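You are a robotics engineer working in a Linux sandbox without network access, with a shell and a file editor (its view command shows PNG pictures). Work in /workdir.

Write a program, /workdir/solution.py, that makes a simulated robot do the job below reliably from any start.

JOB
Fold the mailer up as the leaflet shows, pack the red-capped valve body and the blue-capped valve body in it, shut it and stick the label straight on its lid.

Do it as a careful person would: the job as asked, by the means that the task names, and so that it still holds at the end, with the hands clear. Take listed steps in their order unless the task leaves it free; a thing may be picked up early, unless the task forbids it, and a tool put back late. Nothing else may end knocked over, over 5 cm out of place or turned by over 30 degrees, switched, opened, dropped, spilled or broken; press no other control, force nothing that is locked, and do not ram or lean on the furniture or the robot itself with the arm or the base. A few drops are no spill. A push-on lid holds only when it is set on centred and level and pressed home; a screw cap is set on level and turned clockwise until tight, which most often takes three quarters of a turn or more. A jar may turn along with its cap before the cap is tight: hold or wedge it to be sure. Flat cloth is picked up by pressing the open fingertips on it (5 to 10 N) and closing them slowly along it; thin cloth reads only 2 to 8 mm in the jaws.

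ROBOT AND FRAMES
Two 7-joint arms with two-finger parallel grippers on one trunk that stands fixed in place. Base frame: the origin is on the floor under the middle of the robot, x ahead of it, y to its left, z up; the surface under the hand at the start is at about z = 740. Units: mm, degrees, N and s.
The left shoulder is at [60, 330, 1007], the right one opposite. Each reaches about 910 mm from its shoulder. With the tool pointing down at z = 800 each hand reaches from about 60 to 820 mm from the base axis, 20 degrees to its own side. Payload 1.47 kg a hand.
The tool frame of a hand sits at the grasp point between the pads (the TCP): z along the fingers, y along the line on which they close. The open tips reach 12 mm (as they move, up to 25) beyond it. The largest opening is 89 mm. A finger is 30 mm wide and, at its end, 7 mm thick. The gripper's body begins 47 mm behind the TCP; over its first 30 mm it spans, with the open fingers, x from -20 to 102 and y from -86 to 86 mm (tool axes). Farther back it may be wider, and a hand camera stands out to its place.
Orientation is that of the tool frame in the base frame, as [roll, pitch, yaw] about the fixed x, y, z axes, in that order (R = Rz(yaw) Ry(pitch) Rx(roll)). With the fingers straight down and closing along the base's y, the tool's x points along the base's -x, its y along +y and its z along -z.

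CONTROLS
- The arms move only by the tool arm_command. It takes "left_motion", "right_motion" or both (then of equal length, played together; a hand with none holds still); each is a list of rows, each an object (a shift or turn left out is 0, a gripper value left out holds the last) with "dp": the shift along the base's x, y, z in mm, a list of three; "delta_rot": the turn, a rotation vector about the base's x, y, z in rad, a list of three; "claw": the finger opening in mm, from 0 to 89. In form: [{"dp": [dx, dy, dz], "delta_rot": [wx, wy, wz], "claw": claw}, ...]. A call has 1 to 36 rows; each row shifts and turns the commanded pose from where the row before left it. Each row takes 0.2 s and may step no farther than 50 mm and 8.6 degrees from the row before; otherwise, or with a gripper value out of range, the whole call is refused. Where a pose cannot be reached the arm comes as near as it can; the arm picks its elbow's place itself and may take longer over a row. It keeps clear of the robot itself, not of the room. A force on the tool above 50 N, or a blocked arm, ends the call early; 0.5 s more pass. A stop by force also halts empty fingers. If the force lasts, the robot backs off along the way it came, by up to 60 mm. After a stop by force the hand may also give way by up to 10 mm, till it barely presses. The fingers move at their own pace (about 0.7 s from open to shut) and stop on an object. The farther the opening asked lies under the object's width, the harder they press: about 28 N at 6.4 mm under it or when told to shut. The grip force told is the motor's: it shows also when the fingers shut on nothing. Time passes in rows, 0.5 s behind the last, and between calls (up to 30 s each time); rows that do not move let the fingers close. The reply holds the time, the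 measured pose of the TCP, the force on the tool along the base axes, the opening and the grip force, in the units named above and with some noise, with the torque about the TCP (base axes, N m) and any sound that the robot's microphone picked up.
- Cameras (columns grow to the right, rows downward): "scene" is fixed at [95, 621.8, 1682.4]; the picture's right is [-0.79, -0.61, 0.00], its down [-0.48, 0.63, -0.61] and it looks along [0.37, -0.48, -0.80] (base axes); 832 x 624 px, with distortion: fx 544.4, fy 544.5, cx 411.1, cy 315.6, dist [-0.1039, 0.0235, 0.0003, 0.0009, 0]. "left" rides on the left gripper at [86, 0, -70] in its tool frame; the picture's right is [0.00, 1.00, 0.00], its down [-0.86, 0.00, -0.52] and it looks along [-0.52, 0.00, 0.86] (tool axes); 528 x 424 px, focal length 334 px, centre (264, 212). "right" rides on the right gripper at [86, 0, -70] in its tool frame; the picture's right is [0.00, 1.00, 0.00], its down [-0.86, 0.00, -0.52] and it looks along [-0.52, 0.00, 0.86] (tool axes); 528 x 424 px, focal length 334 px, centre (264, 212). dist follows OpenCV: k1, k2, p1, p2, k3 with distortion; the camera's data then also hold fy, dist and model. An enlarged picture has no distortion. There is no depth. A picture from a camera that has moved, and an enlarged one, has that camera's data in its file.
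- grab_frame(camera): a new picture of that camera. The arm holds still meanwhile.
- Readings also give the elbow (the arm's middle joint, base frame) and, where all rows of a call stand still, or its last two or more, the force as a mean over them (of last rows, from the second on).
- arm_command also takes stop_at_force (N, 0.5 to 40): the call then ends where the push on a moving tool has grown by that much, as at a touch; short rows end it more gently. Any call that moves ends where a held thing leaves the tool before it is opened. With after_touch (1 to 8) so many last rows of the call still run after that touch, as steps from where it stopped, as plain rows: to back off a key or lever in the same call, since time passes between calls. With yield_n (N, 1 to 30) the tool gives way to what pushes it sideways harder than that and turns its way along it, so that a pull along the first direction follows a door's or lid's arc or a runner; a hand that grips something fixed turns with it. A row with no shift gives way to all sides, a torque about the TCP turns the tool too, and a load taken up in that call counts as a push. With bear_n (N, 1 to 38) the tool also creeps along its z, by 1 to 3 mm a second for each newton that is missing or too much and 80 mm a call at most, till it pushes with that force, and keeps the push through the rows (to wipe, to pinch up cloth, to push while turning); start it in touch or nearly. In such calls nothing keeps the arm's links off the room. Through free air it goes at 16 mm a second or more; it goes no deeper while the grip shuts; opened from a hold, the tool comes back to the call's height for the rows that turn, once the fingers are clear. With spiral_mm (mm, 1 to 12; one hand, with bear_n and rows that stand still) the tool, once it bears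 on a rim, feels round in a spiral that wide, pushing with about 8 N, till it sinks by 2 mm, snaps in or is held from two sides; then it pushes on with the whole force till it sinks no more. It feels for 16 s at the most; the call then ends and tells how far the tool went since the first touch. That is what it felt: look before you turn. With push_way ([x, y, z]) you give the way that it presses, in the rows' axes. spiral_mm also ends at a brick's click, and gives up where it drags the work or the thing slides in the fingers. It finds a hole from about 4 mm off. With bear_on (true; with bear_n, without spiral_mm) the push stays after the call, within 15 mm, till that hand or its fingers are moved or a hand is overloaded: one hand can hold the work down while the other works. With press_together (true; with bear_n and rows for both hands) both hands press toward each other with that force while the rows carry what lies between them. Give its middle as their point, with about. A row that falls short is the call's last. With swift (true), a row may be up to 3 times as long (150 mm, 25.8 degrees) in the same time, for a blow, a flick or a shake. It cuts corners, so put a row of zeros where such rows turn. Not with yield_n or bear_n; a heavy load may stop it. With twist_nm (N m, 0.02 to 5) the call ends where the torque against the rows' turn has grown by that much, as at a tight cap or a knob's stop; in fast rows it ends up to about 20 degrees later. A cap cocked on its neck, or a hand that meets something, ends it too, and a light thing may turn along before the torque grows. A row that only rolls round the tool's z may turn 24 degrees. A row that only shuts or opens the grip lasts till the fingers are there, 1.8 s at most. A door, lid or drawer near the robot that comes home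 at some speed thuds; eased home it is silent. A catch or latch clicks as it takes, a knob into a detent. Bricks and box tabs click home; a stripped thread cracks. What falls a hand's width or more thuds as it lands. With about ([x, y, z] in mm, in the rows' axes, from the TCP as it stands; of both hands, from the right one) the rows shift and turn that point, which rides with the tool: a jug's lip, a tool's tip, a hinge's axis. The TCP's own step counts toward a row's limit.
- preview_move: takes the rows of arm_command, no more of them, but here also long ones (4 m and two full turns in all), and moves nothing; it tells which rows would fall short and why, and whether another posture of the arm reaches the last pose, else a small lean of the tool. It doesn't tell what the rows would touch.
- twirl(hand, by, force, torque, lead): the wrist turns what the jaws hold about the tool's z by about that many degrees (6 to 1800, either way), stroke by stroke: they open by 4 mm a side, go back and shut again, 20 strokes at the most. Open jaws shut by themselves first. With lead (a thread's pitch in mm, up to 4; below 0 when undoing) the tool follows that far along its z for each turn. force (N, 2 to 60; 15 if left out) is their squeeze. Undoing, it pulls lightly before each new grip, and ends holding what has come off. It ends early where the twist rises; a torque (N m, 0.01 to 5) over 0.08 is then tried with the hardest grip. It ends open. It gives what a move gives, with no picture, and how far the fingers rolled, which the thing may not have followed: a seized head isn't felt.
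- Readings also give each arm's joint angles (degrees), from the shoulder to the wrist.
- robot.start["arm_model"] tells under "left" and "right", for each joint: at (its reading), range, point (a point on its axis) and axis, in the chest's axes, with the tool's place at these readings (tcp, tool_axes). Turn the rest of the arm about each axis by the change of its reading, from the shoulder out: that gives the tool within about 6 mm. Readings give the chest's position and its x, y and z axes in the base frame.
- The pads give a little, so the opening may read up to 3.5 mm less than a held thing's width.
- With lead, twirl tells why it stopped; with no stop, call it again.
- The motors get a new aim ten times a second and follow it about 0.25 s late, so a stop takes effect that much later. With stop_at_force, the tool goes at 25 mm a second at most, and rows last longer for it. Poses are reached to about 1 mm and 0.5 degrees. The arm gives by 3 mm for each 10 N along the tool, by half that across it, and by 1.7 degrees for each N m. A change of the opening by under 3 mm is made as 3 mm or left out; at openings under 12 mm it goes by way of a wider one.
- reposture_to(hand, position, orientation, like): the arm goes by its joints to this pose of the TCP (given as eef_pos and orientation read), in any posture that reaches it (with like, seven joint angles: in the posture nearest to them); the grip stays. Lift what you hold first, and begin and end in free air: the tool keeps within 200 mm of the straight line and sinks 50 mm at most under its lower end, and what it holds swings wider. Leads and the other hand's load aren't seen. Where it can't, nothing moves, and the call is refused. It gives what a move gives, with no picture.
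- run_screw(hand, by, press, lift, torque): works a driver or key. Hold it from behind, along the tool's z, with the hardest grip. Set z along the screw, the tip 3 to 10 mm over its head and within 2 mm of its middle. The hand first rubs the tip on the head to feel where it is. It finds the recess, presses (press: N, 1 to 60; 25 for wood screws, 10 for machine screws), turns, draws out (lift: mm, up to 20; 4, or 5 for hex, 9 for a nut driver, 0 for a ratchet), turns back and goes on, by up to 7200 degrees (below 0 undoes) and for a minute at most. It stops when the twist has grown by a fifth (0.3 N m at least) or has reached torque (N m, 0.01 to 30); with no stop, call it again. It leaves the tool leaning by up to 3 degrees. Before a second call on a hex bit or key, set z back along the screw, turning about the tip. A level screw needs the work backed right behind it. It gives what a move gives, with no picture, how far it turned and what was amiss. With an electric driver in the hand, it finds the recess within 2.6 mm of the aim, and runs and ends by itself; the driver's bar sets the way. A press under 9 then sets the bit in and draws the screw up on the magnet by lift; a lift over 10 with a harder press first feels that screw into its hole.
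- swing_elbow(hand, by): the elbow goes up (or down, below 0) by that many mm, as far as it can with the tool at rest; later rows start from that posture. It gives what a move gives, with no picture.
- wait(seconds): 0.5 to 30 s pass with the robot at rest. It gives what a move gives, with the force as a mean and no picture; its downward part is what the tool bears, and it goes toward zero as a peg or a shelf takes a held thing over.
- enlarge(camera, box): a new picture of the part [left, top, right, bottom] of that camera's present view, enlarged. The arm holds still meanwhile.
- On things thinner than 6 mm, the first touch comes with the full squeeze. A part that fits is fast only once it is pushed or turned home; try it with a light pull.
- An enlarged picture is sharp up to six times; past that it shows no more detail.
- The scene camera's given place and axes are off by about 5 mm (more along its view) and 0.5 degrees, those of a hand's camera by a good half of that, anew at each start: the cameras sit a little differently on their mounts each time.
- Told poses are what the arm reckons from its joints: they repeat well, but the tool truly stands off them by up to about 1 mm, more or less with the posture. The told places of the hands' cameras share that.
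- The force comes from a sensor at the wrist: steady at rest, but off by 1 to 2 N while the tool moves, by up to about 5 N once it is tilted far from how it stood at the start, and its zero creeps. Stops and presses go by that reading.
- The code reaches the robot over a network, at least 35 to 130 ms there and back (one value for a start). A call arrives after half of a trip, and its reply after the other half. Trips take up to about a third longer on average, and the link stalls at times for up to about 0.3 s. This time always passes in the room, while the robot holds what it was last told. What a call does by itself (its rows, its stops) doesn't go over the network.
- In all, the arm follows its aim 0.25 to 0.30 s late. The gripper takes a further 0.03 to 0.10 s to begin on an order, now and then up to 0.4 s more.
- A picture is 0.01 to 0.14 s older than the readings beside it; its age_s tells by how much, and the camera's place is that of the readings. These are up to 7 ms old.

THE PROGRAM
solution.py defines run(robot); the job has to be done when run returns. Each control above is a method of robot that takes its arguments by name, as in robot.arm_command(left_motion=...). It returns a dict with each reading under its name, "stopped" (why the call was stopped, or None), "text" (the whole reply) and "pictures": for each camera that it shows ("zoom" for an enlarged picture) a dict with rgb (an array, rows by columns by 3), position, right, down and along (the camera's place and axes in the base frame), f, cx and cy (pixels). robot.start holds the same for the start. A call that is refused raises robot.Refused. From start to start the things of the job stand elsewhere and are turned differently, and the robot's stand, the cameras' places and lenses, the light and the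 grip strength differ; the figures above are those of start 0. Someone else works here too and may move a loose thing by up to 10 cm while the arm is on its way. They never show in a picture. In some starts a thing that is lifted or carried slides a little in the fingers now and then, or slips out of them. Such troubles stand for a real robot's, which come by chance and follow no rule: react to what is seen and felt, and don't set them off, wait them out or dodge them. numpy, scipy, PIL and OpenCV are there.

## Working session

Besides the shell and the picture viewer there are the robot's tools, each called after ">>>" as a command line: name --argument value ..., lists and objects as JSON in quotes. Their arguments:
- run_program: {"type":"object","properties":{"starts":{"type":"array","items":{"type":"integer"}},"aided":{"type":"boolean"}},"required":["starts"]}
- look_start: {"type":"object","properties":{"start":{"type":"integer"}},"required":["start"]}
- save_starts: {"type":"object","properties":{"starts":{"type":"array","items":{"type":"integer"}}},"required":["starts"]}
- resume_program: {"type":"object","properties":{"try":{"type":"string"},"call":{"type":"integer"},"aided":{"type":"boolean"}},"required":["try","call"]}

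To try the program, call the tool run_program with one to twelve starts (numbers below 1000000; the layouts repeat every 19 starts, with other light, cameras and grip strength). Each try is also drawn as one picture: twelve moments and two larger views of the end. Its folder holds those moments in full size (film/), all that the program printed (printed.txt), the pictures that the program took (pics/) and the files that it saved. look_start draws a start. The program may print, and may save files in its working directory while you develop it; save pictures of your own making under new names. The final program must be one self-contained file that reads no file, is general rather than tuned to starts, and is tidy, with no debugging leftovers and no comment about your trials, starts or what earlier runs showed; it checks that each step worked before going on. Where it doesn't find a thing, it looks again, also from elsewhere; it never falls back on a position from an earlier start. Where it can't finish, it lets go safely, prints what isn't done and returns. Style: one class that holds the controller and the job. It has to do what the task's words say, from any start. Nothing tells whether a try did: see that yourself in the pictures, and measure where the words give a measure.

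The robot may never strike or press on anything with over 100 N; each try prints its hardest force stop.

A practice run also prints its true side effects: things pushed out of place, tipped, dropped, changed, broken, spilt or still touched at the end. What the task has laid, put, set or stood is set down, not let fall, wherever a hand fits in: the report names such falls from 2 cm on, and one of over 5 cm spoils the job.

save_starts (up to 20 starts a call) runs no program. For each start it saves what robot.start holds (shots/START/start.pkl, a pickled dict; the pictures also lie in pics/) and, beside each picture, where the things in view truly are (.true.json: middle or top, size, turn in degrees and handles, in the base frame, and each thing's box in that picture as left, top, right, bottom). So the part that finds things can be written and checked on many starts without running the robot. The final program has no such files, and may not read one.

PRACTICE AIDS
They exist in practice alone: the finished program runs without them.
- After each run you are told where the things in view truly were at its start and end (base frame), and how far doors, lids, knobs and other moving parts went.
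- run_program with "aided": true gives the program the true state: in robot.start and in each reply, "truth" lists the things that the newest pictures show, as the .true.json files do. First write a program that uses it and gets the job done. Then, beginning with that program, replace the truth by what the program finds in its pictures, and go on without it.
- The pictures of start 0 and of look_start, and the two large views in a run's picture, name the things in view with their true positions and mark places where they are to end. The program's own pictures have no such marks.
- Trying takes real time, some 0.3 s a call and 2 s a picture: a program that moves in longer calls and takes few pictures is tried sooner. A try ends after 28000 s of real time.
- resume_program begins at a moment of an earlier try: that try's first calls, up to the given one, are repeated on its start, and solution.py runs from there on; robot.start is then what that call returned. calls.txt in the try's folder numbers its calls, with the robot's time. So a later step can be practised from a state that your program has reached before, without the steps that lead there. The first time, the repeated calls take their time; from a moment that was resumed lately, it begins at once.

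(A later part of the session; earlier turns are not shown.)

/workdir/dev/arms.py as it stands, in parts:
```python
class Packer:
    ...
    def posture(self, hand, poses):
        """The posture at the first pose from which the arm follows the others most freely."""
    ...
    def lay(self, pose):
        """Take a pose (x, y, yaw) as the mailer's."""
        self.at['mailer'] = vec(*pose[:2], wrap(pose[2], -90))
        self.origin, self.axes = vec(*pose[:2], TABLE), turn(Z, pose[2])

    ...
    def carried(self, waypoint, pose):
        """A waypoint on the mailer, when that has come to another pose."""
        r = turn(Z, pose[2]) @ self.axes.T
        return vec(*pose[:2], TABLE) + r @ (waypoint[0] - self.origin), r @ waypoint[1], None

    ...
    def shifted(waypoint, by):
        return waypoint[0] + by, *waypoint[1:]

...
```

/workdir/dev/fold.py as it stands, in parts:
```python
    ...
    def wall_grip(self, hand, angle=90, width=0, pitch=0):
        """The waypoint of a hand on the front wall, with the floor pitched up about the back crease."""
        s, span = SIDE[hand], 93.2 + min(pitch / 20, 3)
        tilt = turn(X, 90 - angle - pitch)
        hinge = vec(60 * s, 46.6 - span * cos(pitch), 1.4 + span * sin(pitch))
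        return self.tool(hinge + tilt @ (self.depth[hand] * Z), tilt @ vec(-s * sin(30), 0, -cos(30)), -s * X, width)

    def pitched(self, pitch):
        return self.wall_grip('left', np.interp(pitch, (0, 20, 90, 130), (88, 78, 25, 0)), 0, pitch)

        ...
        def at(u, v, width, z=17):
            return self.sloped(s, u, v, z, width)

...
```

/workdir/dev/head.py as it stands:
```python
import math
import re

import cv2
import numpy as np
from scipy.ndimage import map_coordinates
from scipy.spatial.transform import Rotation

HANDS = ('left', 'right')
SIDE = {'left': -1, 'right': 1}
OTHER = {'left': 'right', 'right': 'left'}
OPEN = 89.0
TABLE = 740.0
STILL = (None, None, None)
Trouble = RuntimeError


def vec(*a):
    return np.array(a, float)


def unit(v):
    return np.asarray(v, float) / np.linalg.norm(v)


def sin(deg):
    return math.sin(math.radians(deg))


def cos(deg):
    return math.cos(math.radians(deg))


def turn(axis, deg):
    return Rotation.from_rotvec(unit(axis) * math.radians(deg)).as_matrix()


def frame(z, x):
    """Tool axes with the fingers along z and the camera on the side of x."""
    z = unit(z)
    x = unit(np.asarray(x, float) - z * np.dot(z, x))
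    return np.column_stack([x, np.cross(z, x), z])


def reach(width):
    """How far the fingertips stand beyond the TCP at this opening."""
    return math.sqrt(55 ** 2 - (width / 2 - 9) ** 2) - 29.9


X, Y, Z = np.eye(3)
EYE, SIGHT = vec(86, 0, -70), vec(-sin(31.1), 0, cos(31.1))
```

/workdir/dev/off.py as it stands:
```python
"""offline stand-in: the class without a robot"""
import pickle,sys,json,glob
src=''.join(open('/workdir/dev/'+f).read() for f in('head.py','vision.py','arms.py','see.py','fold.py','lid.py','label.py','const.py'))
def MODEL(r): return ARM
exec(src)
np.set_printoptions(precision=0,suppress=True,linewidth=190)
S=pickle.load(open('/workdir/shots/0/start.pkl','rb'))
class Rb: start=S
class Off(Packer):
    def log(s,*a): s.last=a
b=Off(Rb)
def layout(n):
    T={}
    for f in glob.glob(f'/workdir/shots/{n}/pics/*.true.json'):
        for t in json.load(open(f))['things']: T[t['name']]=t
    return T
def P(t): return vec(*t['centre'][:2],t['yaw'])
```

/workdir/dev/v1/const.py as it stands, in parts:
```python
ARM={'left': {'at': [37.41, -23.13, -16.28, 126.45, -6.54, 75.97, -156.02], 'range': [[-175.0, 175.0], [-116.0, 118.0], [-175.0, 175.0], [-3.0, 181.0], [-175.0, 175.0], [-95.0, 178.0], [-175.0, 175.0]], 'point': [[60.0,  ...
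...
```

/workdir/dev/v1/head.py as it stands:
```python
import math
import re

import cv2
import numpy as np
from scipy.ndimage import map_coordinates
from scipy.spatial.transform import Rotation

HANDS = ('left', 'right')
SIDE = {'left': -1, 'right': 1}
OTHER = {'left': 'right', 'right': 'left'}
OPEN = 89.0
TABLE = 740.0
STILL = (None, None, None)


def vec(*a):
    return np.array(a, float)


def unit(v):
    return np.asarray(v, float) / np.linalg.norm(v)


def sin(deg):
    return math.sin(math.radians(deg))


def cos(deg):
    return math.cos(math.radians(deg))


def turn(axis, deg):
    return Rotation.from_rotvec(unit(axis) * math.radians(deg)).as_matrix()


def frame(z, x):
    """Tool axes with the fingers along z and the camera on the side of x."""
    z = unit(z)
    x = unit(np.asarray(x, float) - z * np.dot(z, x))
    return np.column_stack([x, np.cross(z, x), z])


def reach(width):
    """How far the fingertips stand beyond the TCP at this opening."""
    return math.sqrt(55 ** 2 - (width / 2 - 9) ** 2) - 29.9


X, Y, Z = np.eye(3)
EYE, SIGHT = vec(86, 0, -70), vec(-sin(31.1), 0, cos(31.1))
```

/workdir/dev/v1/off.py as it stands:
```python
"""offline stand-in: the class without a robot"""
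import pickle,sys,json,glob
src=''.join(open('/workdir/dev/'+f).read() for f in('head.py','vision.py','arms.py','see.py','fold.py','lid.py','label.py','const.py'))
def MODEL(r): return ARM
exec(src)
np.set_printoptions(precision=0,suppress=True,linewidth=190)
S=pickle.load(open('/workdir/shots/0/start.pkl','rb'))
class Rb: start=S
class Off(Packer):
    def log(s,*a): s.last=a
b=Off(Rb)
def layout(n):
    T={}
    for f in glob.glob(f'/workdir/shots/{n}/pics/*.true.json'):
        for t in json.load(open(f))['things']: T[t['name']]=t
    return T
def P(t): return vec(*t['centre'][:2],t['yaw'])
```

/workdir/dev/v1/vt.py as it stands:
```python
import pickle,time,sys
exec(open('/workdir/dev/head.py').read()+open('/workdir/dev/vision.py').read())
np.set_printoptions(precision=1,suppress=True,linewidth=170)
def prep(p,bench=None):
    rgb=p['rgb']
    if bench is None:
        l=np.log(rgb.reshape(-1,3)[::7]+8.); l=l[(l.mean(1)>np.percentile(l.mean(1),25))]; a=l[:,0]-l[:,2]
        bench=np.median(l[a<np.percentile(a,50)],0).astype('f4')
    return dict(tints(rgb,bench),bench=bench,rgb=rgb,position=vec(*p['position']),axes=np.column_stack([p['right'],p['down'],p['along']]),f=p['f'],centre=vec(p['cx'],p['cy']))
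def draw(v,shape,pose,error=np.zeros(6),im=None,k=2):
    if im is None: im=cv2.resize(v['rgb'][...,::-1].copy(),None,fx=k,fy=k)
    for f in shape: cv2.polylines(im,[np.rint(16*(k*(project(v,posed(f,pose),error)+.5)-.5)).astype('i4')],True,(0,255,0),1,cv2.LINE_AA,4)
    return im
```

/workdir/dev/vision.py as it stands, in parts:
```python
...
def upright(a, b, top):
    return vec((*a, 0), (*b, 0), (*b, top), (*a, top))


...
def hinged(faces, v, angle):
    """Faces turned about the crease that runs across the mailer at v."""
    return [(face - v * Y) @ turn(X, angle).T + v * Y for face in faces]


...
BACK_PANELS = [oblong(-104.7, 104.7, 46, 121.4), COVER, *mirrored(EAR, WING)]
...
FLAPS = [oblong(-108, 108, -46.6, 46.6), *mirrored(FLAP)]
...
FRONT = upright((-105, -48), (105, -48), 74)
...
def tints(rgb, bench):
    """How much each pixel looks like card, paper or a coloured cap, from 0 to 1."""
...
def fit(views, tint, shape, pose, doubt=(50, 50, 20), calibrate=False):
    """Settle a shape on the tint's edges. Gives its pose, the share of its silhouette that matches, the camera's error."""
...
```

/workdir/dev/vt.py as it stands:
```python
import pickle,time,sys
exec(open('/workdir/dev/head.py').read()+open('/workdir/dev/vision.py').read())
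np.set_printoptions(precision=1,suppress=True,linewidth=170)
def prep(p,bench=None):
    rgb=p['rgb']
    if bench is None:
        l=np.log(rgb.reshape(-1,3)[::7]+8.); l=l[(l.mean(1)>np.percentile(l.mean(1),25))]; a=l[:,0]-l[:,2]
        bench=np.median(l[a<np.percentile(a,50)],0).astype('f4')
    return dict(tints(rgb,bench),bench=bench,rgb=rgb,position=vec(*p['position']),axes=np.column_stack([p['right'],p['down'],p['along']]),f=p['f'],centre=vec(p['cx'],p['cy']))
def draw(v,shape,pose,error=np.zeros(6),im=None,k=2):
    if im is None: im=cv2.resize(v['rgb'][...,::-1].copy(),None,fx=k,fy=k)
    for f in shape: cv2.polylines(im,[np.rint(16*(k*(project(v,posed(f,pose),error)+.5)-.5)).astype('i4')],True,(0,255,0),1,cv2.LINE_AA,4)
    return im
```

>>> run_program --starts '[0,1,12,16]' --aided true

```text
start 0: the program ran to its end; ended at 173 s after 108 calls; force stops 0; side effects: fo box front is still touched; picture: runs/064_start0/film.png
truly, at the start (base frame, mm): mailer middle [433.0, -18.0, 741.0], turned -91.0 degrees; red-capped valve body middle [501.0, 235.0, 767.0], turned 120.0 degrees; mailer inside top [437.0, -18.0, 743.0], turned -91.0 degrees; blue-capped valve body middle [385.0, 436.0, 767.0], turned 178.0 degrees; label middle [450.0, -371.0, 815.0], turned -93.0 degrees; mailer left inner wall middle [438.0, 209.0, 741.0], turned to -0.0 degrees (shut 90.0, open 0.0); mailer left wall top middle [437.0, 169.0, 741.0], turned to -0.0 degrees (shut 90.0, open 0.0); mailer right outer wall middle [429.0, -164.0, 741.0], turned to -0.0 degrees (shut 90.0, open 0.0); mailer left outer wall middle [436.0, 128.0, 741.0], turned to -0.0 degrees (shut 90.0, open 0.0); mailer right back ear middle [512.0, -145.0, 741.0], turned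 to 0.0 degrees (shut 90.0, open 0.0); mailer right wall top middle [428.0, -204.0, 741.0], turned to 0.0 degrees (shut 90.0, open 0.0); mailer left front ear middle [353.0, 110.0, 741.0], turned to -0.0 degrees (shut 90.0, open 0.0); mailer right front ear middle [347.0, -141.0, 741.0], turned to -0.0 degrees (shut 90.0, open 0.0); mailer right inner wall middle [427.0, -244.0, 741.0], turned to 0.0 degrees (shut 90.0, open 0.0); mailer left back ear middle [518.0, 106.0, 741.0], turned to 0.0 degrees (shut 90.0, open 0.0); mailer back wall middle [517.0, -20.0, 741.0], turned to -0.0 degrees (shut 90.0, open 0.0)
truly, at the end (base frame, mm): mailer middle [361.0, -4.0, 742.0], turned -100.0 degrees; red-capped valve body middle [542.0, 417.0, 767.0], turned 120.0 degrees; mailer inside top [365.0, -5.0, 743.0], turned -100.0 degrees; blue-capped valve body middle [385.0, 436.0, 767.0], turned 178.0 degrees; label middle [450.0, -371.0, 815.0], turned -93.0 degrees; mailer left front ear middle [336.0, 127.0, 777.0], turned to 0.0 degrees (shut 90.0, open 0.0); mailer front wall middle [315.0, 4.0, 779.0], turned to 89.1 degrees (shut 90.0, open 0.0); mailer left outer wall middle [386.0, 140.0, 742.0], turned to 0.5 degrees (shut 90.0, open 0.0); mailer left back ear middle [446.0, 109.0, 772.0], turned to 0.2 degrees (shut 90.0, open 0.0); mailer back wall middle [426.0, -15.0, 774.0], turned to 59.9 degrees (shut 90.0, open 0.0); mailer left wall top middle [392.0, 180.0, 742.0], turned to -0.0 degrees (shut 90.0, open 0.0); mailer left lid wing middle [486.0, 100.0, 844.0], turned to 0.1 degrees (shut 90.0, open 0.0); mailer lid middle [466.0, -22.0, 845.0], turned to 0.4 degrees (shut 90.0, open 0.0); mailer left inner wall middle [399.0, 219.0, 743.0], turned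 to -0.0 degrees (shut 90.0, open 0.0); mailer right front ear middle [294.0, -120.0, 778.0], turned to 0.0 degrees (shut 90.0, open 0.0); mailer tuck flap middle [505.0, -29.0, 914.0], turned to 0.2 degrees (shut 90.0, open 0.0)
truly, parts that move: mailer left inner wall turns from 90 (shut) to 0 (open) degrees: -0 at the start, -0 to -0 on the way, -0 at the end; mailer left wall top turns from 90 (shut) to 0 (open) degrees: -0 at the start, -0 to -0 on the way, -0 at the end; mailer right outer wall turns from 90 (shut) to 0 (open) degrees: -0 at the start, -0 to -0 on the way, 0 at the end; mailer left outer wall turns from 90 (shut) to 0 (open) degrees: -0 at the start, -0 to 0.6 on the way, 0.5 at the end; mailer right back ear turns from 90 (shut) to 0 (open) degrees: 0 at the start, 0 to 0 on the way, 0 at the end; mailer right wall top turns from 90 (shut) to 0 (open) degrees: 0 at the start, 0 to 0 on the way, -0 at the end; mailer left front ear turns from 90 (shut) to 0 (open) degrees: -0 at the start, -0 to -0 on the way, 0 at the end; mailer right front ear turns from 90 (shut) to 0 (open) degrees: -0 at the start, -0 to -0 on the way, 0 at the end

start 1: the program ran to its end; ended at 189 s after 114 calls; force stops 0; side effects: fo box front is still touched; picture: runs/064_start1/film.png
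truly, at the start (base frame, mm): mailer middle [512.0, -7.0, 741.0], turned -84.0 degrees; red-capped valve body middle [693.0, 255.0, 767.0], turned 63.0 degrees; mailer inside top [516.0, -7.0, 743.0], turned -84.0 degrees; blue-capped valve body middle [667.0, 352.0, 767.0], turned 175.0 degrees; label middle [636.0, -392.0, 815.0], turned -66.0 degrees; mailer left inner wall middle [489.0, 218.0, 741.0], turned to 0.0 degrees (shut 90.0, open 0.0); mailer left wall top middle [493.0, 179.0, 741.0], turned to 0.0 degrees (shut 90.0, open 0.0); mailer left outer wall middle [497.0, 138.0, 741.0], turned to -0.0 degrees (shut 90.0, open 0.0); mailer left front ear middle [417.0, 109.0, 741.0], turned to -0.0 degrees (shut 90.0, open 0.0); mailer left back ear middle [581.0, 126.0, 741.0], turned to 0.0 degrees (shut 90.0, open 0.0); mailer right front ear middle [442.0, -140.0, 741.0], turned to -0.0 degrees (shut 90.0, open 0.0); mailer right wall top middle [530.0, -193.0, 741.0], turned to 0.0 degrees (shut 90.0, open 0.0); mailer right outer wall middle [526.0, -152.0, 741.0], turned to -0.0 degrees (shut 90.0, open 0.0); mailer right inner wall middle [534.0, -233.0, 741.0], turned to 0.0 degrees (shut 90.0, open 0.0); mailer left lid wing middle [663.0, 132.0, 741.0], turned to 0.0 degrees (shut 90.0, open 0.0); mailer front wall middle [428.0, -15.0, 741.0], turned to -0.0 degrees (shut 90.0, open 0.0)
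truly, at the end (base frame, mm): mailer middle [453.0, -13.0, 746.0], turned -85.0 degrees; red-capped valve body middle [730.0, 255.0, 767.0], turned 63.0 degrees; mailer inside top [457.0, -12.0, 748.0], turned -85.0 degrees; blue-capped valve body middle [667.0, 352.0, 767.0], turned 175.0 degrees; label middle [636.0, -392.0, 815.0], turned -66.0 degrees; mailer left front ear middle [396.0, 108.0, 772.0], turned to 0.0 degrees (shut 90.0, open 0.0); mailer front wall middle [408.0, -17.0, 775.0], turned to 99.3 degrees (shut 90.0, open 0.0); mailer left outer wall middle [440.0, 133.0, 743.0], turned to 0.4 degrees (shut 90.0, open 0.0); mailer left back ear middle [500.0, 118.0, 785.0], turned to 0.0 degrees (shut 90.0, open 0.0); mailer back wall middle [513.0, -6.0, 789.0], turned to 59.2 degrees (shut 90.0, open 0.0); mailer left wall top middle [436.0, 173.0, 743.0], turned to -0.0 degrees (shut 90.0, open 0.0); mailer left lid wing middle [529.0, 121.0, 862.0], turned to 0.1 degrees (shut 90.0, open 0.0); mailer lid middle [542.0, -2.0, 865.0], turned to 0.0 degrees (shut 90.0, open 0.0); mailer left inner wall middle [432.0, 213.0, 743.0], turned to -0.0 degrees (shut 90.0, open 0.0); mailer right front ear middle [420.0, -141.0, 776.0], turned to 0.1 degrees (shut 90.0, open 0.0); mailer tuck flap middle [570.0, 2.0, 939.0], turned to 0.1 degrees (shut 90.0, open 0.0)
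truly, parts that move: mailer left inner wall turns from 90 (shut) to 0 (open) degrees: 0 at the start, 0 to 0 on the way, -0 at the end; mailer left wall top turns from 90 (shut) to 0 (open) degrees: 0 at the start, -0.1 to 0 on the way, -0 at the end; mailer left outer wall turns from 90 (shut) to 0 (open) degrees: -0 at the start, -1.6 to 0.5 on the way, 0.4 at the end; mailer left front ear turns from 90 (shut) to 0 (open) degrees: -0 at the start, -0 to -0 on the way, 0 at the end; mailer left back ear turns from 90 (shut) to 0 (open) degrees: 0 at the start, 0 to 0 on the way, 0 at the end; mailer right front ear turns from 90 (shut) to 0 (open) degrees: -0 at the start, -0 to 0.1 on the way, 0.1 at the end; mailer right wall top turns from 90 (shut) to 0 (open) degrees: 0 at the start, 0 to 0 on the way, -0 at the end; mailer right outer wall turns from 90 (shut) to 0 (open) degrees: -0 at the start, -0.4 to 0.1 on the way, -0.4 at the end
TROUBLE raising the back wall the mailer does not look as it should

start 12: the program ran to its end; ended at 232 s after 141 calls; force stops 0; side effects: fo box front is still touched; picture: runs/064_start12/film.png
truly, at the start (base frame, mm): mailer middle [552.0, 5.0, 741.0], turned -50.0 degrees; red-capped valve body middle [660.0, 279.0, 767.0], turned 125.0 degrees; mailer inside top [555.0, 8.0, 743.0], turned -50.0 degrees; blue-capped valve body middle [417.0, 263.0, 767.0], turned 13.0 degrees; label middle [435.0, -315.0, 815.0], turned -74.0 degrees; mailer left inner wall middle [406.0, 178.0, 741.0], turned to 0.0 degrees (shut 90.0, open 0.0); mailer left wall top middle [431.0, 148.0, 741.0], turned to 0.0 degrees (shut 90.0, open 0.0); mailer left outer wall middle [458.0, 117.0, 741.0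], turned to -0.0 degrees (shut 90.0, open 0.0); mailer left back ear middle [534.0, 154.0, 741.0], turned to 0.0 degrees (shut 90.0, open 0.0); mailer left front ear middle [408.0, 48.0, 741.0], turned to -0.0 degrees (shut 90.0, open 0.0); mailer left lid wing middle [598.0, 206.0, 741.0], turned to 0.0 degrees (shut 90.0, open 0.0); mailer back wall middle [616.0, 59.0, 741.0], turned to -0.0 degrees (shut 90.0, open 0.0); label feeder middle [481.0, -302.0, 777.0], turned -74.0 degrees; mailer front wall middle [488.0, -49.0, 741.0], turned to -0.0 degrees (shut 90.0, open 0.0); mailer lid middle [679.0, 113.0, 741.0], turned to -0.0 degrees (shut 90.0, open 0.0); mailer right front ear middle [570.0, -144.0, 741.0], turned to -0.0 degrees (shut 90.0, open 0.0)
truly, at the end (base frame, mm): mailer middle [442.0, 58.0, 741.0], turned -87.0 degrees; red-capped valve body middle [720.0, 346.0, 767.0], turned 125.0 degrees; mailer inside top [446.0, 58.0, 743.0], turned -87.0 degrees; blue-capped valve body middle [603.0, 369.0, 767.0], turned 10.0 degrees; label middle [435.0, -315.0, 815.0], turned -74.0 degrees; mailer left front ear middle [388.0, 181.0, 777.0], turned to 0.0 degrees (shut 90.0, open 0.0); mailer front wall middle [395.0, 56.0, 779.0], turned to 89.1 degrees (shut 90.0, open 0.0); mailer left outer wall middle [434.0, 204.0, 742.0], turned to 0.1 degrees (shut 90.0, open 0.0); mailer left back ear middle [507.0, 187.0, 767.0], turned to 0.2 degrees (shut 90.0, open 0.0); mailer left wall top middle [432.0, 245.0, 742.0], turned to 0.0 degrees (shut 90.0, open 0.0); mailer back wall middle [514.0, 62.0, 768.0], turned to 45.5 degrees (shut 90.0, open 0.0); mailer left inner wall middle [430.0, 285.0, 742.0], turned to 0.0 degrees (shut 90.0, open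 0.0); mailer left lid wing middle [564.0, 189.0, 826.0], turned to 0.0 degrees (shut 90.0, open 0.0); mailer lid middle [572.0, 65.0, 827.0], turned to 0.3 degrees (shut 90.0, open 0.0); mailer right front ear middle [401.0, -69.0, 777.0], turned to 0.0 degrees (shut 90.0, open 0.0); mailer right outer wall middle [449.0, -88.0, 742.0], turned to 0.4 degrees (shut 90.0, open 0.0)
truly, parts that move: mailer left inner wall turns from 90 (shut) to 0 (open) degrees: 0 at the start, 0 to 0 on the way, 0 at the end; mailer left wall top turns from 90 (shut) to 0 (open) degrees: 0 at the start, 0 to 0 on the way, 0 at the end; mailer left outer wall turns from 90 (shut) to 0 (open) degrees: -0 at the start, -0 to 0.1 on the way, 0.1 at the end; mailer left back ear turns from 90 (shut) to 0 (open) degrees: 0 at the start, 0 to 0.2 on the way, 0.2 at the end; mailer left front ear turns from 90 (shut) to 0 (open) degrees: -0 at the start, -0 to -0 on the way, 0 at the end; mailer left lid wing turns from 90 (shut) to 0 (open) degrees: 0 at the start, 0 to 0 on the way, 0 at the end; mailer back wall turns from 90 (shut) to 0 (open) degrees: -0 at the start, -0 to 95.4 on the way, 45.5 at the end; mailer front wall turns from 90 (shut) to 0 (open) degrees: -0 at the start, -0 to 101.6 on the way, 89.1 at the end
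TROUBLE raising the back wall the back wall does not stay up

start 16: the program ran to its end; ended at 194 s after 124 calls; force stops 0; side effects: fo box front is still touched; picture: runs/064_start16/film.png
truly, at the start (base frame, mm): mailer middle [519.0, 94.0, 741.0], turned 173.0 degrees; red-capped valve body middle [316.0, 402.0, 767.0], turned -33.0 degrees; mailer inside top [519.0, 91.0, 743.0], turned 173.0 degrees; blue-capped valve body middle [519.0, 336.0, 767.0], turned -143.0 degrees; label middle [340.0, -405.0, 815.0], turned -113.0 degrees; mailer lid middle [500.0, -71.0, 741.0], turned to -0.0 degrees (shut 90.0, open 0.0); mailer tuck flap middle [490.0, -149.0, 741.0], turned to -0.0 degrees (shut 90.0, open 0.0); mailer right lid wing middle [377.0, -54.0, 741.0], turned to 0.0 degrees (shut 90.0, open 0.0); mailer back wall middle [509.0, 11.0, 741.0], turned to -0.0 degrees (shut 90.0, open 0.0); mailer right back ear middle [385.0, 28.0, 741.0], turned to 0.0 degrees (shut 90.0, open 0.0); mailer left lid wing middle [623.0, -84.0, 741.0], turned to 0.0 degrees (shut 90.0, open 0.0); leaflet middle [772.0, 394.0, 873.0], turned -88.0 degrees; mailer left back ear middle [634.0, -2.0, 741.0], turned to 0.0 degrees (shut 90.0, open 0.0); mailer right front ear middle [405.0, 191.0, 741.0], turned to -0.0 degrees (shut 90.0, open 0.0); mailer right outer wall middle [374.0, 112.0, 741.0], turned to -0.0 degrees (shut 90.0, open 0.0); mailer front wall middle [529.0, 178.0, 741.0], turned to -0.0 degrees (shut 90.0, open 0.0)
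truly, at the end (base frame, mm): mailer middle [369.0, 101.0, 741.0], turned -110.0 degrees; red-capped valve body middle [294.0, 461.0, 767.0], turned -33.0 degrees; mailer inside top [373.0, 99.0, 743.0], turned -110.0 degrees; blue-capped valve body middle [523.0, 480.0, 767.0], turned -143.0 degrees; label middle [340.0, -405.0, 815.0], turned -113.0 degrees; mailer left front ear middle [368.0, 235.0, 777.0], turned to 0.0 degrees (shut 90.0, open 0.0); mailer front wall middle [324.0, 117.0, 779.0], turned to 88.9 degrees (shut 90.0, open 0.0); mailer left outer wall middle [419.0, 238.0, 742.0], turned to 0.4 degrees (shut 90.0, open 0.0); mailer left back ear middle [473.0, 196.0, 772.0], turned to 0.0 degrees (shut 90.0, open 0.0); mailer back wall middle [430.0, 78.0, 774.0], turned to 59.7 degrees (shut 90.0, open 0.0); mailer left wall top middle [433.0, 276.0, 742.0], turned to 0.0 degrees (shut 90.0, open 0.0); mailer left lid wing middle [511.0, 181.0, 844.0], turned to 0.0 degrees (shut 90.0, open 0.0); mailer lid middle [469.0, 64.0, 845.0], turned to 1.0 degrees (shut 90.0, open 0.0); mailer left inner wall middle [447.0, 314.0, 742.0], turned to 0.0 degrees (shut 90.0, open 0.0); mailer right front ear middle [281.0, -1.0, 777.0], turned to 0.0 degrees (shut 90.0, open 0.0); mailer right back ear middle [386.0, -39.0, 772.0], turned to 0.1 degrees (shut 90.0, open 0.0)
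truly, parts that move: mailer lid turns from 90 (shut) to 0 (open) degrees: -0 at the start, -0 to 1 on the way, 1 at the end; mailer tuck flap turns from 90 (shut) to 0 (open) degrees: -0 at the start, -0 to 0.3 on the way, 0.3 at the end; mailer right lid wing turns from 90 (shut) to 0 (open) degrees: 0 at the start, 0 to 0.3 on the way, 0.3 at the end; mailer back wall turns from 90 (shut) to 0 (open) degrees: -0 at the start, -0 to 126.6 on the way, 59.7 at the end; mailer right back ear turns from 90 (shut) to 0 (open) degrees: 0 at the start, 0 to 0.1 on the way, 0.1 at the end; mailer left lid wing turns from 90 (shut) to 0 (open) degrees: 0 at the start, 0 to 0 on the way, 0 at the end; mailer left back ear turns from 90 (shut) to 0 (open) degrees: 0 at the start, 0 to 0.1 on the way, 0 at the end; mailer right front ear turns from 90 (shut) to 0 (open) degrees: -0 at the start, -0 to -0 on the way, 0 at the end
```

```bash
cd /workdir; dev/pp . 120 | grep -v "spot\|calib"
```

```text
== 064_start0
1 #### 0 finding the things
43 edge 234 0.137 0.011
46 #### 1 raising the front wall
46 place back wall [355. 0. -100.] room 42.0
46 place sides [430. 38.6 -96. ] room 46.0
46 park red valve [531.8 410. ]
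55 red valve l [-249.1 51.9 33.4] F [0.3 0.2 0.4] w 30.8
60 put l [-431.3 89.7 33.5] F [0.1 0.1 -2.4] w 30.8
65 style ('left', -32, 1, 25) 6.165025035783927
79 match [431.5 -18. -91.3] 0.78 was [433.8 -19. -91.1] true [433. -18. -91.]
82 r [-30.5 -4.7 7.5] F [3. 0.7 37.1] w 89.1
86 level True -5.5
89 edge l [-31.2 -97.1 2.3] F [0.2 -11.4 4.9] w 46.0
90 10 l [-31.5 -95.7 15.3] F [1.2 -15.6 -0.6] w 46.9
92 21 l [-31.6 -92.6 30.8] F [-1.4 -18.2 1.3] w 47.3
94 32 l [-31.6 -86.8 47.8] F [-2.4 -18.2 3.9] w 47.3
100 scoop l [-31.8 -92.8 21.1] F [-1.5 -2. -3.3] w 44.0
111 SHORT right [-8.6 -4.8 -10.5] [31.5, 25.3, 5.7, 97.4, 12.9, 77.5, 33.2]
118 match [428.6 -18.1 -91.2] 0.77 was [431.5 -18. -91.3] true [429. -19. -91.]
118 front 52
118 429,-19,742/-91/0 fw=57
120 #### 2 raising the back wall
124 match [428.6 -17.9 -91.2] 0.76 was [428.6 -18.1 -91.2] true [429. -19. -91.]
124 place back wall [355. 0. -100.] room 42.0
133 pinch l [-58.9 -51.4 50.6] F [-0.1 0.9 6.9] w 3.3
138 match [360. -3.7 -99.7] 0.79 was [355. 0. -100.] true [361. -2. -100.]
138 grip off [-3.1 -16.5 -7. ]
146 pin r [52.8 246.2 2.8] F [9.8 -4.9 29.5] w 0.0
157 l [-61.3 138.4 113.8] F [-1.4 -2.3 3.6] w 3.3
157 r [51.8 246.7 2.7] F [7.8 -4. 30.2] w 0.0
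157 435,-15,780/-100/129 bw=127 fw=2 l=2
161 SHORT right [-7.6 1.1 -10.6] [-1.5, 14.1, -0.2, 114.5, 37.7, 58.7, -22.0]
165 l [-60.3 -46.6 51.3] F [1.2 -1.2 2.3] w 3.3
168 match [362.9 -6.1 -100.1] 0.37 was [360. -3.7 -99.7] true [361. -4. -100.]
173 match [360.2 -5. -99.2] 0.4 was [360. -3.7 -99.7] true [361. -4. -100.]
173 lean 58 59.9 0.4
== 064_start1
1 #### 0 finding the things
46 edge 430 0.232 0.017
48 #### 1 raising the front wall
48 place back wall [450. -12. -85.] room 76.0
48 place sides [489.1 -8.6 -87. ] room 41.0
48 park red valve [720. 260.]
59 red valve l [-249.4 196.2 33.6] F [0. 0.1 0.1] w 30.8
63 put l [-245.7 233.4 33.9] F [0. 0.2 -1.9] w 30.8
68 left hand out of reach, approached as far as the arm can: row 3 (row 3: the arm is stretched; short by 21.0 mm and 0.
68 SHORT left [269.4 -40.1 -21.6] [5.7, 54.8, 1.5, 22.3, -1.2, 102.7, -93.6]
68 SHORT right [32.7 0.4 -0.1] [-8.3, -37.0, -6.3, 133.4, 27.3, 47.8, -46.8]
68 style ('right', 32, -1, 25) 5.474398663738043
77 left hand out of reach, approached as far as the arm can: row 1 (row 1: the arm is stretched; short by 18.0 mm and 0.
77 SHORT left [-1.9 0.2 -18.6] [5.8, 53.0, 1.2, 25.1, -1.0, 101.8, -93.7]
85 match [510.2 -6.6 -84.6] 0.73 was [512.1 -7.4 -84.3] true [512. -7. -84.]
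89 l [29.7 -4.5 8.4] F [-1.7 4. 33.4] w 89.6
92 level True -6.6
96 edge r [30.7 -97.2 0.7] F [1.4 -12.6 6. ] w 45.5
97 stopped in row 3 (right hand): the held thing left the tool; the commanded pose is now the measured one
98 10 r [31. -96.1 12.5] F [0.8 -13. -0.6] w 45.5
100 21 r [31.1 -93.7 27.3] F [0.8 -16.6 1.1] w 46.4
101 32 r [30.9 -88.5 44.2] F [3.2 -19.3 6. ] w 46.8
108 scoop r [33.5 -92. 20.9] F [0.1 -2.6 0. ] w 43.6
119 SHORT left [-10.1 4.5 -15.4] [31.8, 41.0, 1.9, 73.1, 14.2, 85.7, 35.4]
128 match [507. -4.4 -85.1] 0.8 was [510.2 -6.6 -84.6] true [506. -6. -85.]
128 front 52
128 506,-6,742/-85/0 fw=57
129 #### 2 raising the back wall
133 match [507. -4.5 -85.1] 0.79 was [507. -4.4 -85.1] true [506. -6. -85.]
133 place back wall [450. -12. -85.] room 40.0
141 pinch l [-58.7 -50.3 51.3] F [0.3 2. 8.5] w 3.2
146 match [456.1 -12.2 -84.3] 0.47 was [450. -12. -85.] true [456. -11. -84.]
146 grip off [0. -13.1 1.3]
155 pin r [51.7 245. 3.3] F [7.5 -2.3 23.5] w 0.0
166 l [-62.2 137.2 114. ] F [1. 5.7 12.9] w 3.2
166 r [50.7 245.5 3.3] F [8.4 -0.9 27.7] w 0.0
166 530,-2,779/-85/127 bw=126 fw=5
170 SHORT right [-9.5 2.6 -19. ] [2.7, 54.3, -0.7, 52.1, 31.6, 83.3, -17.7]
172 right hand out of reach, approached as far as the arm can: row 3 (row 3: the arm is stretched; short by 27.0 mm and 
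172 SHORT right [265.8 117.8 -67.7] [-0.1, 60.9, 6.1, 24.6, 26.1, 101.0, -6.6]
174 l [-60.7 -48.5 47.8] F [-0.6 0.4 10.2] w 3.2
176 right hand out of reach, approached as far as the arm can: row 1 (row 1: the arm is stretched; short by 29.0 mm and 
176 SHORT right [-1.6 0.5 -63.7] [-1.1, 60.3, 10.3, 25.3, 22.6, 100.7, -5.8]
180 match [458.6 -14.5 -85.6] 0.39 was [456.1 -12.2 -84.3] true [454. -13. -85.]
185 match [454.4 -15.5 -84.5] 0.37 was [456.1 -12.2 -84.3] true [454. -13. -85.]
188 match [446.5 -16.4 -82.4] 0.39 was [456.1 -12.2 -84.3] true [454. -13. -85.]
188 TROUBLE raising the back wall RuntimeError('the mailer does not look as it should')
188 453,-13,746/-85/10 bw=59 fw=99
== 064_start12
1 #### 0 finding the things
48 edge 332 0.465 0.011
50 #### 1 raising the front wall
50 place back wall [430. 64. -87.] room 46.0
50 route [0. 0. 9.2] room 20.0
50 place sides [430. 109.3 -87. ] room 45.0
50 park blue valve [600.8 380. ]
59 blue valve l [-294.5 68.3 33.6] F [-0. 0.3 0.2] w 0.0
72 blue valve l [-285.5 118.4 33.6] F [-0.2 0.2 0. ] w 30.7
76 put l [-256.1 278.5 33.7] F [-0.1 0.1 -2.2] w 30.7
78 park red valve [710.1 340. ]
88 red valve l [-142. 246.9 33.3] F [-0.7 0.2 0.1] w 30.7
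92 put l [-154.8 336.9 33.1] F [-0.2 0.1 -2.1] w 30.7
98 style ('right', 32, -1, 17) 14.480788523326083
112 match [552.4 4.1 -50.3] 0.73 was [552.1 5. -50. ] true [552. 5. -50.]
116 l [29.6 -3.9 6.7] F [-3.6 1.7 34.1] w 89.3
120 level True -5.4
123 edge r [32. -82.9 5.2] F [0.7 -2.6 4.9] w 45.0
125 10 r [31. -69.1 10.6] F [-0.4 -4.4 -8.7] w 43.1
126 21 r [31.2 -55.5 10.6] F [-0.3 -6.8 -21.9] w 41.5
128 SHORT right [7. 5.5 9.2] [24.2, 14.5, 4.9, 127.0, -0.7, 32.9, -100.2]
132 level True -5.3
135 edge r [32.5 -96.9 2.1] F [-0.3 -11.8 5.8] w 46.8
137 10 r [32.4 -95.8 13.5] F [0.7 -14.9 0.8] w 47.1
138 21 r [32.9 -92.2 29.4] F [0.8 -16.4 1.1] w 47.7
140 32 r [32.9 -86.7 46.5] F [-0.1 -18.6 5.9] w 48.0
146 scoop r [32. -92.6 21.2] F [0.5 -0.7 0. ] w 44.3
158 SHORT left [-8.6 3.1 -16. ] [28.4, 36.9, 1.0, 80.6, 16.3, 69.4, 62.3]
167 match [550.1 6.2 -50.1] 0.73 was [552.4 4.1 -50.3] true [549. 6. -50.]
167 front 52
167 549,6,742/-50/0 fw=57
169 #### 2 raising the back wall
173 match [549.8 5.8 -50.1] 0.73 was [550.1 6.2 -50.1] true [549. 6. -50.]
173 place back wall [430. 64. -87.] room 46.0
173 route [0. 0. 9.2] room 20.0
181 pinch l [-58. -50.9 51.2] F [-2.2 2.1 10.3] w 3.1
188 match [437.2 59.2 -87.2] 0.76 was [430. 64. -87.] true [437. 61. -87.]
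188 grip off [-2.2 -15.6 -0. ]
198 pin r [51.8 245.6 3.8] F [8.4 -4.1 26. ] w 0.0
203 left hand out of reach, approached as far as the arm can: row 23 (row 23: joint 6 at its end (1 is at the shoulder);
203 SHORT left [-61. -1.5 26.3] [3.1, 68.7, 15.4, 36.6, -158.5, -95.9, 110.5]
208 l [-61.8 80.2 136.4] F [1. -3.4 7.8] w 3.7
208 r [51.3 246.1 3.7] F [8. -1.5 28.2] w 0.0
208 486,64,788/-88/95 bw=95 fw=27
209 left hand out of reach, approached as far as the arm can: row 1 (row 1: joint 5, 6 at its end (1 is at the shoulder)
209 SHORT left [35.9 3.5 -6. ] [0.1, 72.5, 33.0, 32.1, -173.8, -96.8, 116.9]
212 SHORT right [-9.1 1.2 -17.7] [0.6, 45.1, 11.7, 69.3, 24.9, 70.2, -10.9]
219 l [-58.3 -42.7 50.6] F [1.4 -0.8 15.9] w 3.1
222 match [432. 54. -84.6] 0.39 was [437.2 59.2 -87.2] true [441. 58. -87.]
227 match [441.9 56.2 -87.2] 0.39 was [437.2 59.2 -87.2] true [442. 58. -87.]
231 match [433.5 55.2 -85.1] 0.42 was [437.2 59.2 -87.2] true [442. 58. -87.]
231 lean 32 45.5 0.3
231 TROUBLE raising the back wall RuntimeError('the back wall does not stay up')
231 442,58,741/-87/0 bw=46 fw=89
== 064_start16
1 #### 0 finding the things
40 edge 408 0.021 0.01
42 #### 1 raising the front wall
42 place back wall [355. 94.1 -110. ] room 40.0
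42 route [0. -30. -19.2] room 20.0
42 place sides [430. 97.5 -96. ] room 106.0
42 park blue valve [530. 470.]
50 blue valve l [21.3 -230.5 33.2] F [-0. 0.1 0. ] w 30.9
54 put l [33.7 -374.6 33.5] F [0. -0.4 -2.3] w 30.9
57 park red valve [300. 470.]
67 red valve l [234.2 -291.8 34.1] F [-0.3 -0.6 0. ] w 30.9
71 put l [261.9 -348. 34.3] F [0. -0.1 -2.6] w 30.9
75 style ('left', -32, -1, 17) 14.480797197921447
92 match [520.2 94.9 -186.8] 0.7 was [520.1 94.3 -186.6] true [519. 94. 173.]
95 r [-31.4 -2.1 7.1] F [5.2 9.8 34.3] w 89.2
99 level True -5.4
102 edge l [-32.7 -97.7 1.9] F [0.6 -11.6 0.6] w 46.4
104 10 l [-32.7 -96.1 16.5] F [1.1 -14.8 0.5] w 47.2
106 21 l [-32.8 -92.8 32.7] F [2.1 -15.5 1.6] w 47.2
107 32 l [-32.8 -86.1 50.7] F [3.7 -15.6 5.8] w 47.2
113 scoop l [-32. -94. 21.5] F [0.2 0. 0.5] w 44.1
124 SHORT right [-7.9 -4.1 -16.3] [37.7, 30.1, 0.0, 95.6, 17.7, 43.7, 122.7]
131 match [518.7 94.1 -186.9] 0.81 was [520.2 94.9 -186.8] true [519. 94. 173.]
131 front 52
131 519,94,742/173/0 fw=57
133 #### 2 raising the back wall
137 match [518.5 94.1 -186.9] 0.81 was [518.7 94.1 -186.9] true [519. 94. 173.]
137 place back wall [355. 94.1 -110. ] room 40.0
137 route [0. -30. -19.2] room 21.0
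137 travel left -51 [3. 27.6 13.8 65.5 8. 115.8 -171. ]
143 left hand out of reach, approached as far as the arm can: row 5 (row 5: the arm is stretched; short by 28.0 mm and 0
143 SHORT left [-16.3 3.9 21.9] [9.3, 66.4, 13.8, 23.5, 1.7, 119.0, -170.9]
146 pinch l [-62.3 -52.1 51.3] F [0.6 0.8 11.4] w 3.1
156 match [365.1 96.3 -110.2] 0.8 was [355. 94.1 -110. ] true [364. 96. -110.]
156 grip off [5.6 -15.7 -4.5]
164 pin r [53.4 247.1 3.6] F [13. -5. 29.9] w 0.0
174 l [-59.5 136.4 113.7] F [-0.2 0.2 7.1] w 3.1
174 r [50.2 247.4 3.8] F [6.8 -2.3 28.5] w 0.0
174 436,75,779/-111/127 bw=127 fw=5
178 SHORT right [-6.6 -0.1 -10.6] [6.3, 4.2, 2.1, 129.0, 44.0, 44.9, -10.7]
183 l [-61. -46. 51.3] F [2.3 -0.4 7.1] w 3.1
186 match [370.4 100.2 -110.3] 0.39 was [365.1 96.3 -110.2] true [369. 101. -110.]
191 match [369.4 101.1 -109.9] 0.37 was [365.1 96.3 -110.2] true [369. 101. -110.]
194 match [368.4 101.1 -110. ] 0.41 was [365.1 96.3 -110.2] true [369. 101. -110.]
194 lean 58 59.7 1.0
```

```bash
cd /workdir; cat > /tmp/a.py <<'E'
from off import *
print(ARM['left']['range'])
b.lay(vec(549.8,5.8,-50.1)); goal=vec(430,64,-87)
g=b.wall_grip('left',80,72)
poses=[b.shifted(g,-70*g[1][:,2]+30*Z),g]+[b.carried(b.wall_grip('left'),p) for p in np.linspace(b.at['mailer'],goal,5)[1:]]+[b.carried(b.pitched(p),goal) for p in range(0,131,26)]
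s,path=b.posture('left',poses); print(s); print(np.array(path))
for goal in (vec(430,-17,-91),vec(437,59,-87),vec(360,-4,-100),vec(456,-12,-84)):
    b.lay(goal); s,path=b.posture('left',[b.pitched(p) for p in range(0,131,13)]); print(goal,s); print(np.array(path)[::2])
E
dev/g /tmp/a.py; grep -n "reposture" runs/064_start12/calls.txt | tail -8 | cut -c1-260
```

```text
[[-175.0, 175.0], [-116.0, 118.0], [-175.0, 175.0], [-3.0, 181.0], [-175.0, 175.0], [-95.0, 178.0], [-175.0, 175.0]]
20.455318004470953
[[ 24.  -6.  13. 152. -12.   2.  -4.]
 [ 54.  17. -19. 145. -15. -13.   0.]
 [-32.  23.  52. 145. -54.  -3.  10.]
 [-53.  29.  68. 151. -48.   2. -11.]
 [-67.  37.  78. 154. -46.  10. -28.]
 [-77.  44.  83. 156. -45.  19. -42.]
 [-78.  41.  83. 158. -45.  16. -43.]
 [-78.  51.  90. 147. -32.  39. -45.]
 [-73.  48.  90. 135. -20.  50. -51.]
 [-59.  38.  77. 120.  -2.  59. -62.]
 [-31.  35.  46.  99.  13.  74. -71.]
 [-12.  49.  26.  74.  19.  90. -70.]]
[430. -17. -91.] 21.819528177975727
[[  32.    4.    4.  147.   68.   25. -118.]
 [  28.    4.   -0.  138.   48.   43.  -98.]
 [  23.    8.   -0.  126.   42.   56.  -91.]
 [  18.   18.    1.  110.   38.   68.  -86.]
 [  13.   33.    3.   89.   35.   81.  -80.]
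 [  10.   55.    6.   60.   33.   96.  -71.]]
[437.  59. -87.] 23.78666812849879
[[  37.   -2.  -12.  153.   66.   27. -122.]
 [  23.   -1.   -6.  143.   46.   46. -103.]
 [  16.    4.   -3.  131.   40.   58.  -95.]
 [  10.   14.   -0.  116.   37.   70.  -90.]
 [   5.   29.    2.   96.   34.   82.  -84.]
 [   2.   49.    5.   70.   32.   96.  -77.]]
[ 360.   -4. -100.] 23.78874557097155
[[  38.   -4.   -1.  156.   66.   28. -123.]
 [  31.   -3.   -3.  146.   46.   46. -104.]
 [  26.    2.   -2.  134.   39.   59.  -97.]
 [  22.   12.   -0.  118.   36.   70.  -92.]
 [  17.   27.    2.   99.   34.   82.  -86.]
 [  14.   46.    4.   74.   32.   95.  -78.]]
[456. -12. -84.] 23.694608018482054
[[  32.    5.    5.  145.   72.   21. -115.]
 [  27.    5.   -0.  137.   51.   40.  -95.]
 [  22.    8.   -0.  126.   44.   53.  -87.]
 [  16.   17.    1.  111.   40.   65.  -83.]
 [  11.   32.    3.   91.   37.   78.  -77.]
 [   6.   52.    6.   64.   35.   92.  -69.]]
100:100 166.6 s reposture_to
107:107 171.8 s reposture_to
111:111 176.4 s reposture_to
116:116 186.7 s reposture_to
120:120 192.3 s reposture_to
131:131 220.9 s reposture_to
135:135 226.6 s reposture_to
138:138 230.1 s reposture_to
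```

```bash
cd /workdir; cat > /tmp/v.py <<'E'
from vt import *
def load(run,k):
    v=pickle.load(open(f'/workdir/runs/{run}/views.pkl','rb'))[k]
    v.update(tints(v['rgb'],v['bench'])); return v
def true(v): m=v['T']['mailer']; return vec(*m['centre'][:2],m['yaw'])
if __name__=='__main__':
    ims=[]
    for run,k in(('064_start0',-2),('064_start16',-3)):
        v=load(run,k); ims.append(draw(v,FLAPS+[FRONT]+hinged(BACK_PANELS[:2],46.6,60),true(v),k=1.6))
    cv2.imwrite('/tmp/m.png',np.hstack(ims))
E
cp /tmp/v.py dev/vw.py; sed -i 's/^def draw(v,shape,pose,error=np.zeros(6)/def draw(v,shape,pose,error=0/' dev/vt.py; dev/g /tmp/v.py
```

```text
(no output)
```

View /tmp/m.png

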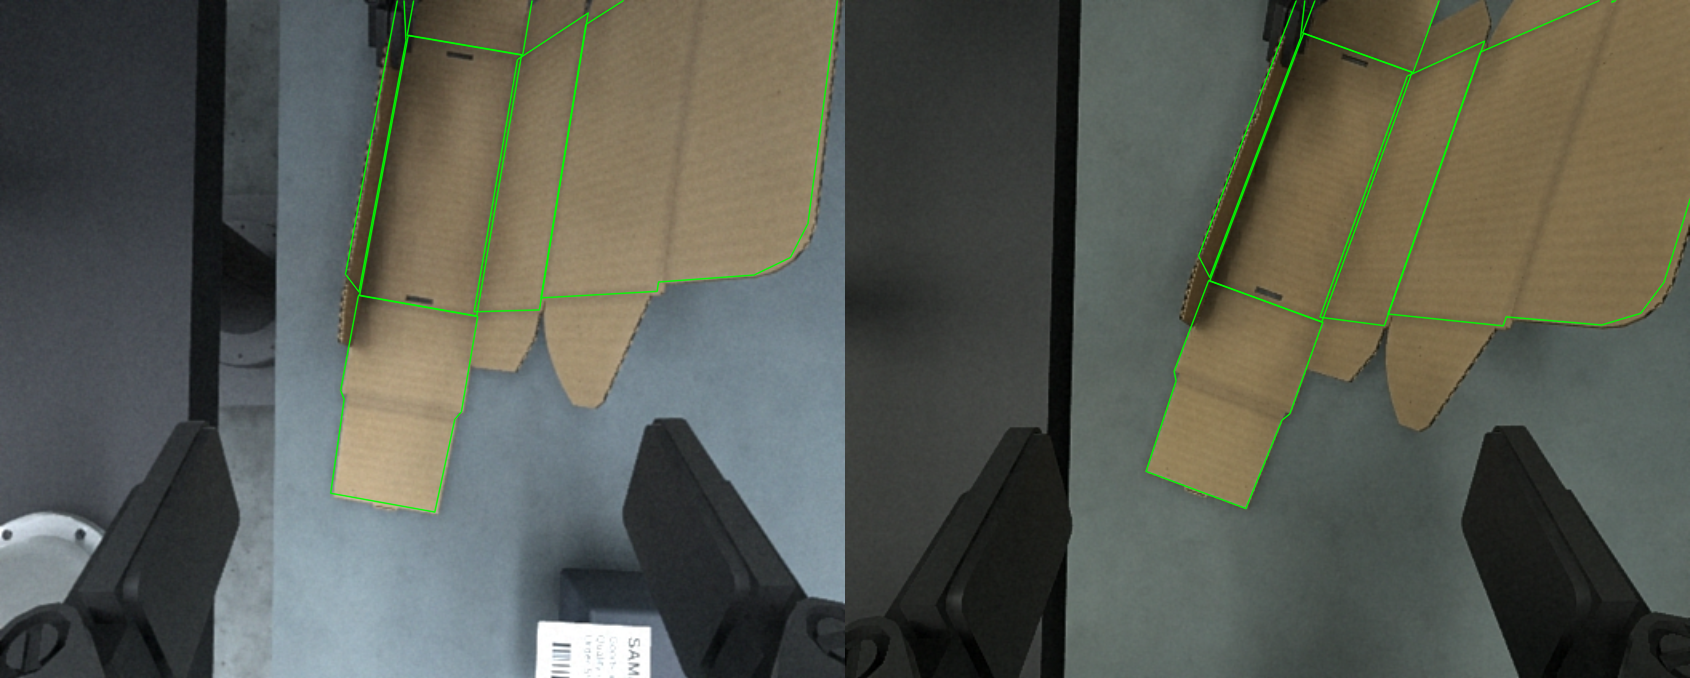

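```bash
cd /workdir; cat > /tmp/a.py <<'E'
from vw import *
bw=hinged(BACK_PANELS[:1],46.6,60)
for run in('064_start0','064_start16','064_start12'):
  for k in (-3,-2,-1):
    v=load(run,k); t=true(v); o=[]
    if len(v['shape'])!=3: continue
    for shape in(FLAPS,FLAPS+[FRONT]+bw,FLAPS+[upright((-146,-48),(146,-48),74)]+bw):
        p,s,_=fit([v],'card',shape,t+(2,-2,.7)); o.append('%s %.2f'%(p-t,s))
    print(run,k,*o,sep=' | ')
E
dev/g /tmp/a.py
```

```text
064_start0 | -2 | [ 1.9 -2.1 -0.1] 0.37 | [-1.9 -1.4  0.9] 0.45 | [-1.8 -1.5  0.9] 0.54
064_start0 | -1 | [-0.8 -1.   0.8] 0.40 | [-1.  -1.   0.8] 0.46 | [-1.  -1.2  0.8] 0.51
064_start16 | -3 | [ 1.4 -0.8 -0.3] 0.39 | [-0.6  0.1  0.3] 0.46 | [-0.5  0.2  0.3] 0.55
064_start16 | -2 | [0.4 0.1 0.1] 0.37 | [0.1 0.2 0.1] 0.42 | [ 0.1 -0.   0.1] 0.48
064_start16 | -1 | [-0.6  0.1  0. ] 0.41 | [-0.8  0.2  0.1] 0.46 | [-0.6  0.6  0.1] 0.53
064_start12 | -3 | [ 5.7 -2.  -1.6] 0.39 | [ 0.5 -2.2 -0.1] 0.45 | [ 0.6 -1.5 -0.2] 0.53
064_start12 | -2 | [-0.1 -1.8 -0.2] 0.39 | [-0.1 -1.8 -0.2] 0.45 | [-0.1 -1.8 -0.2] 0.50
064_start12 | -1 | [-8.4 -2.8  1.9] 0.42 | [-0.7 -2.3 -0.2] 0.47 | [-0.6 -1.5 -0.1] 0.53
```

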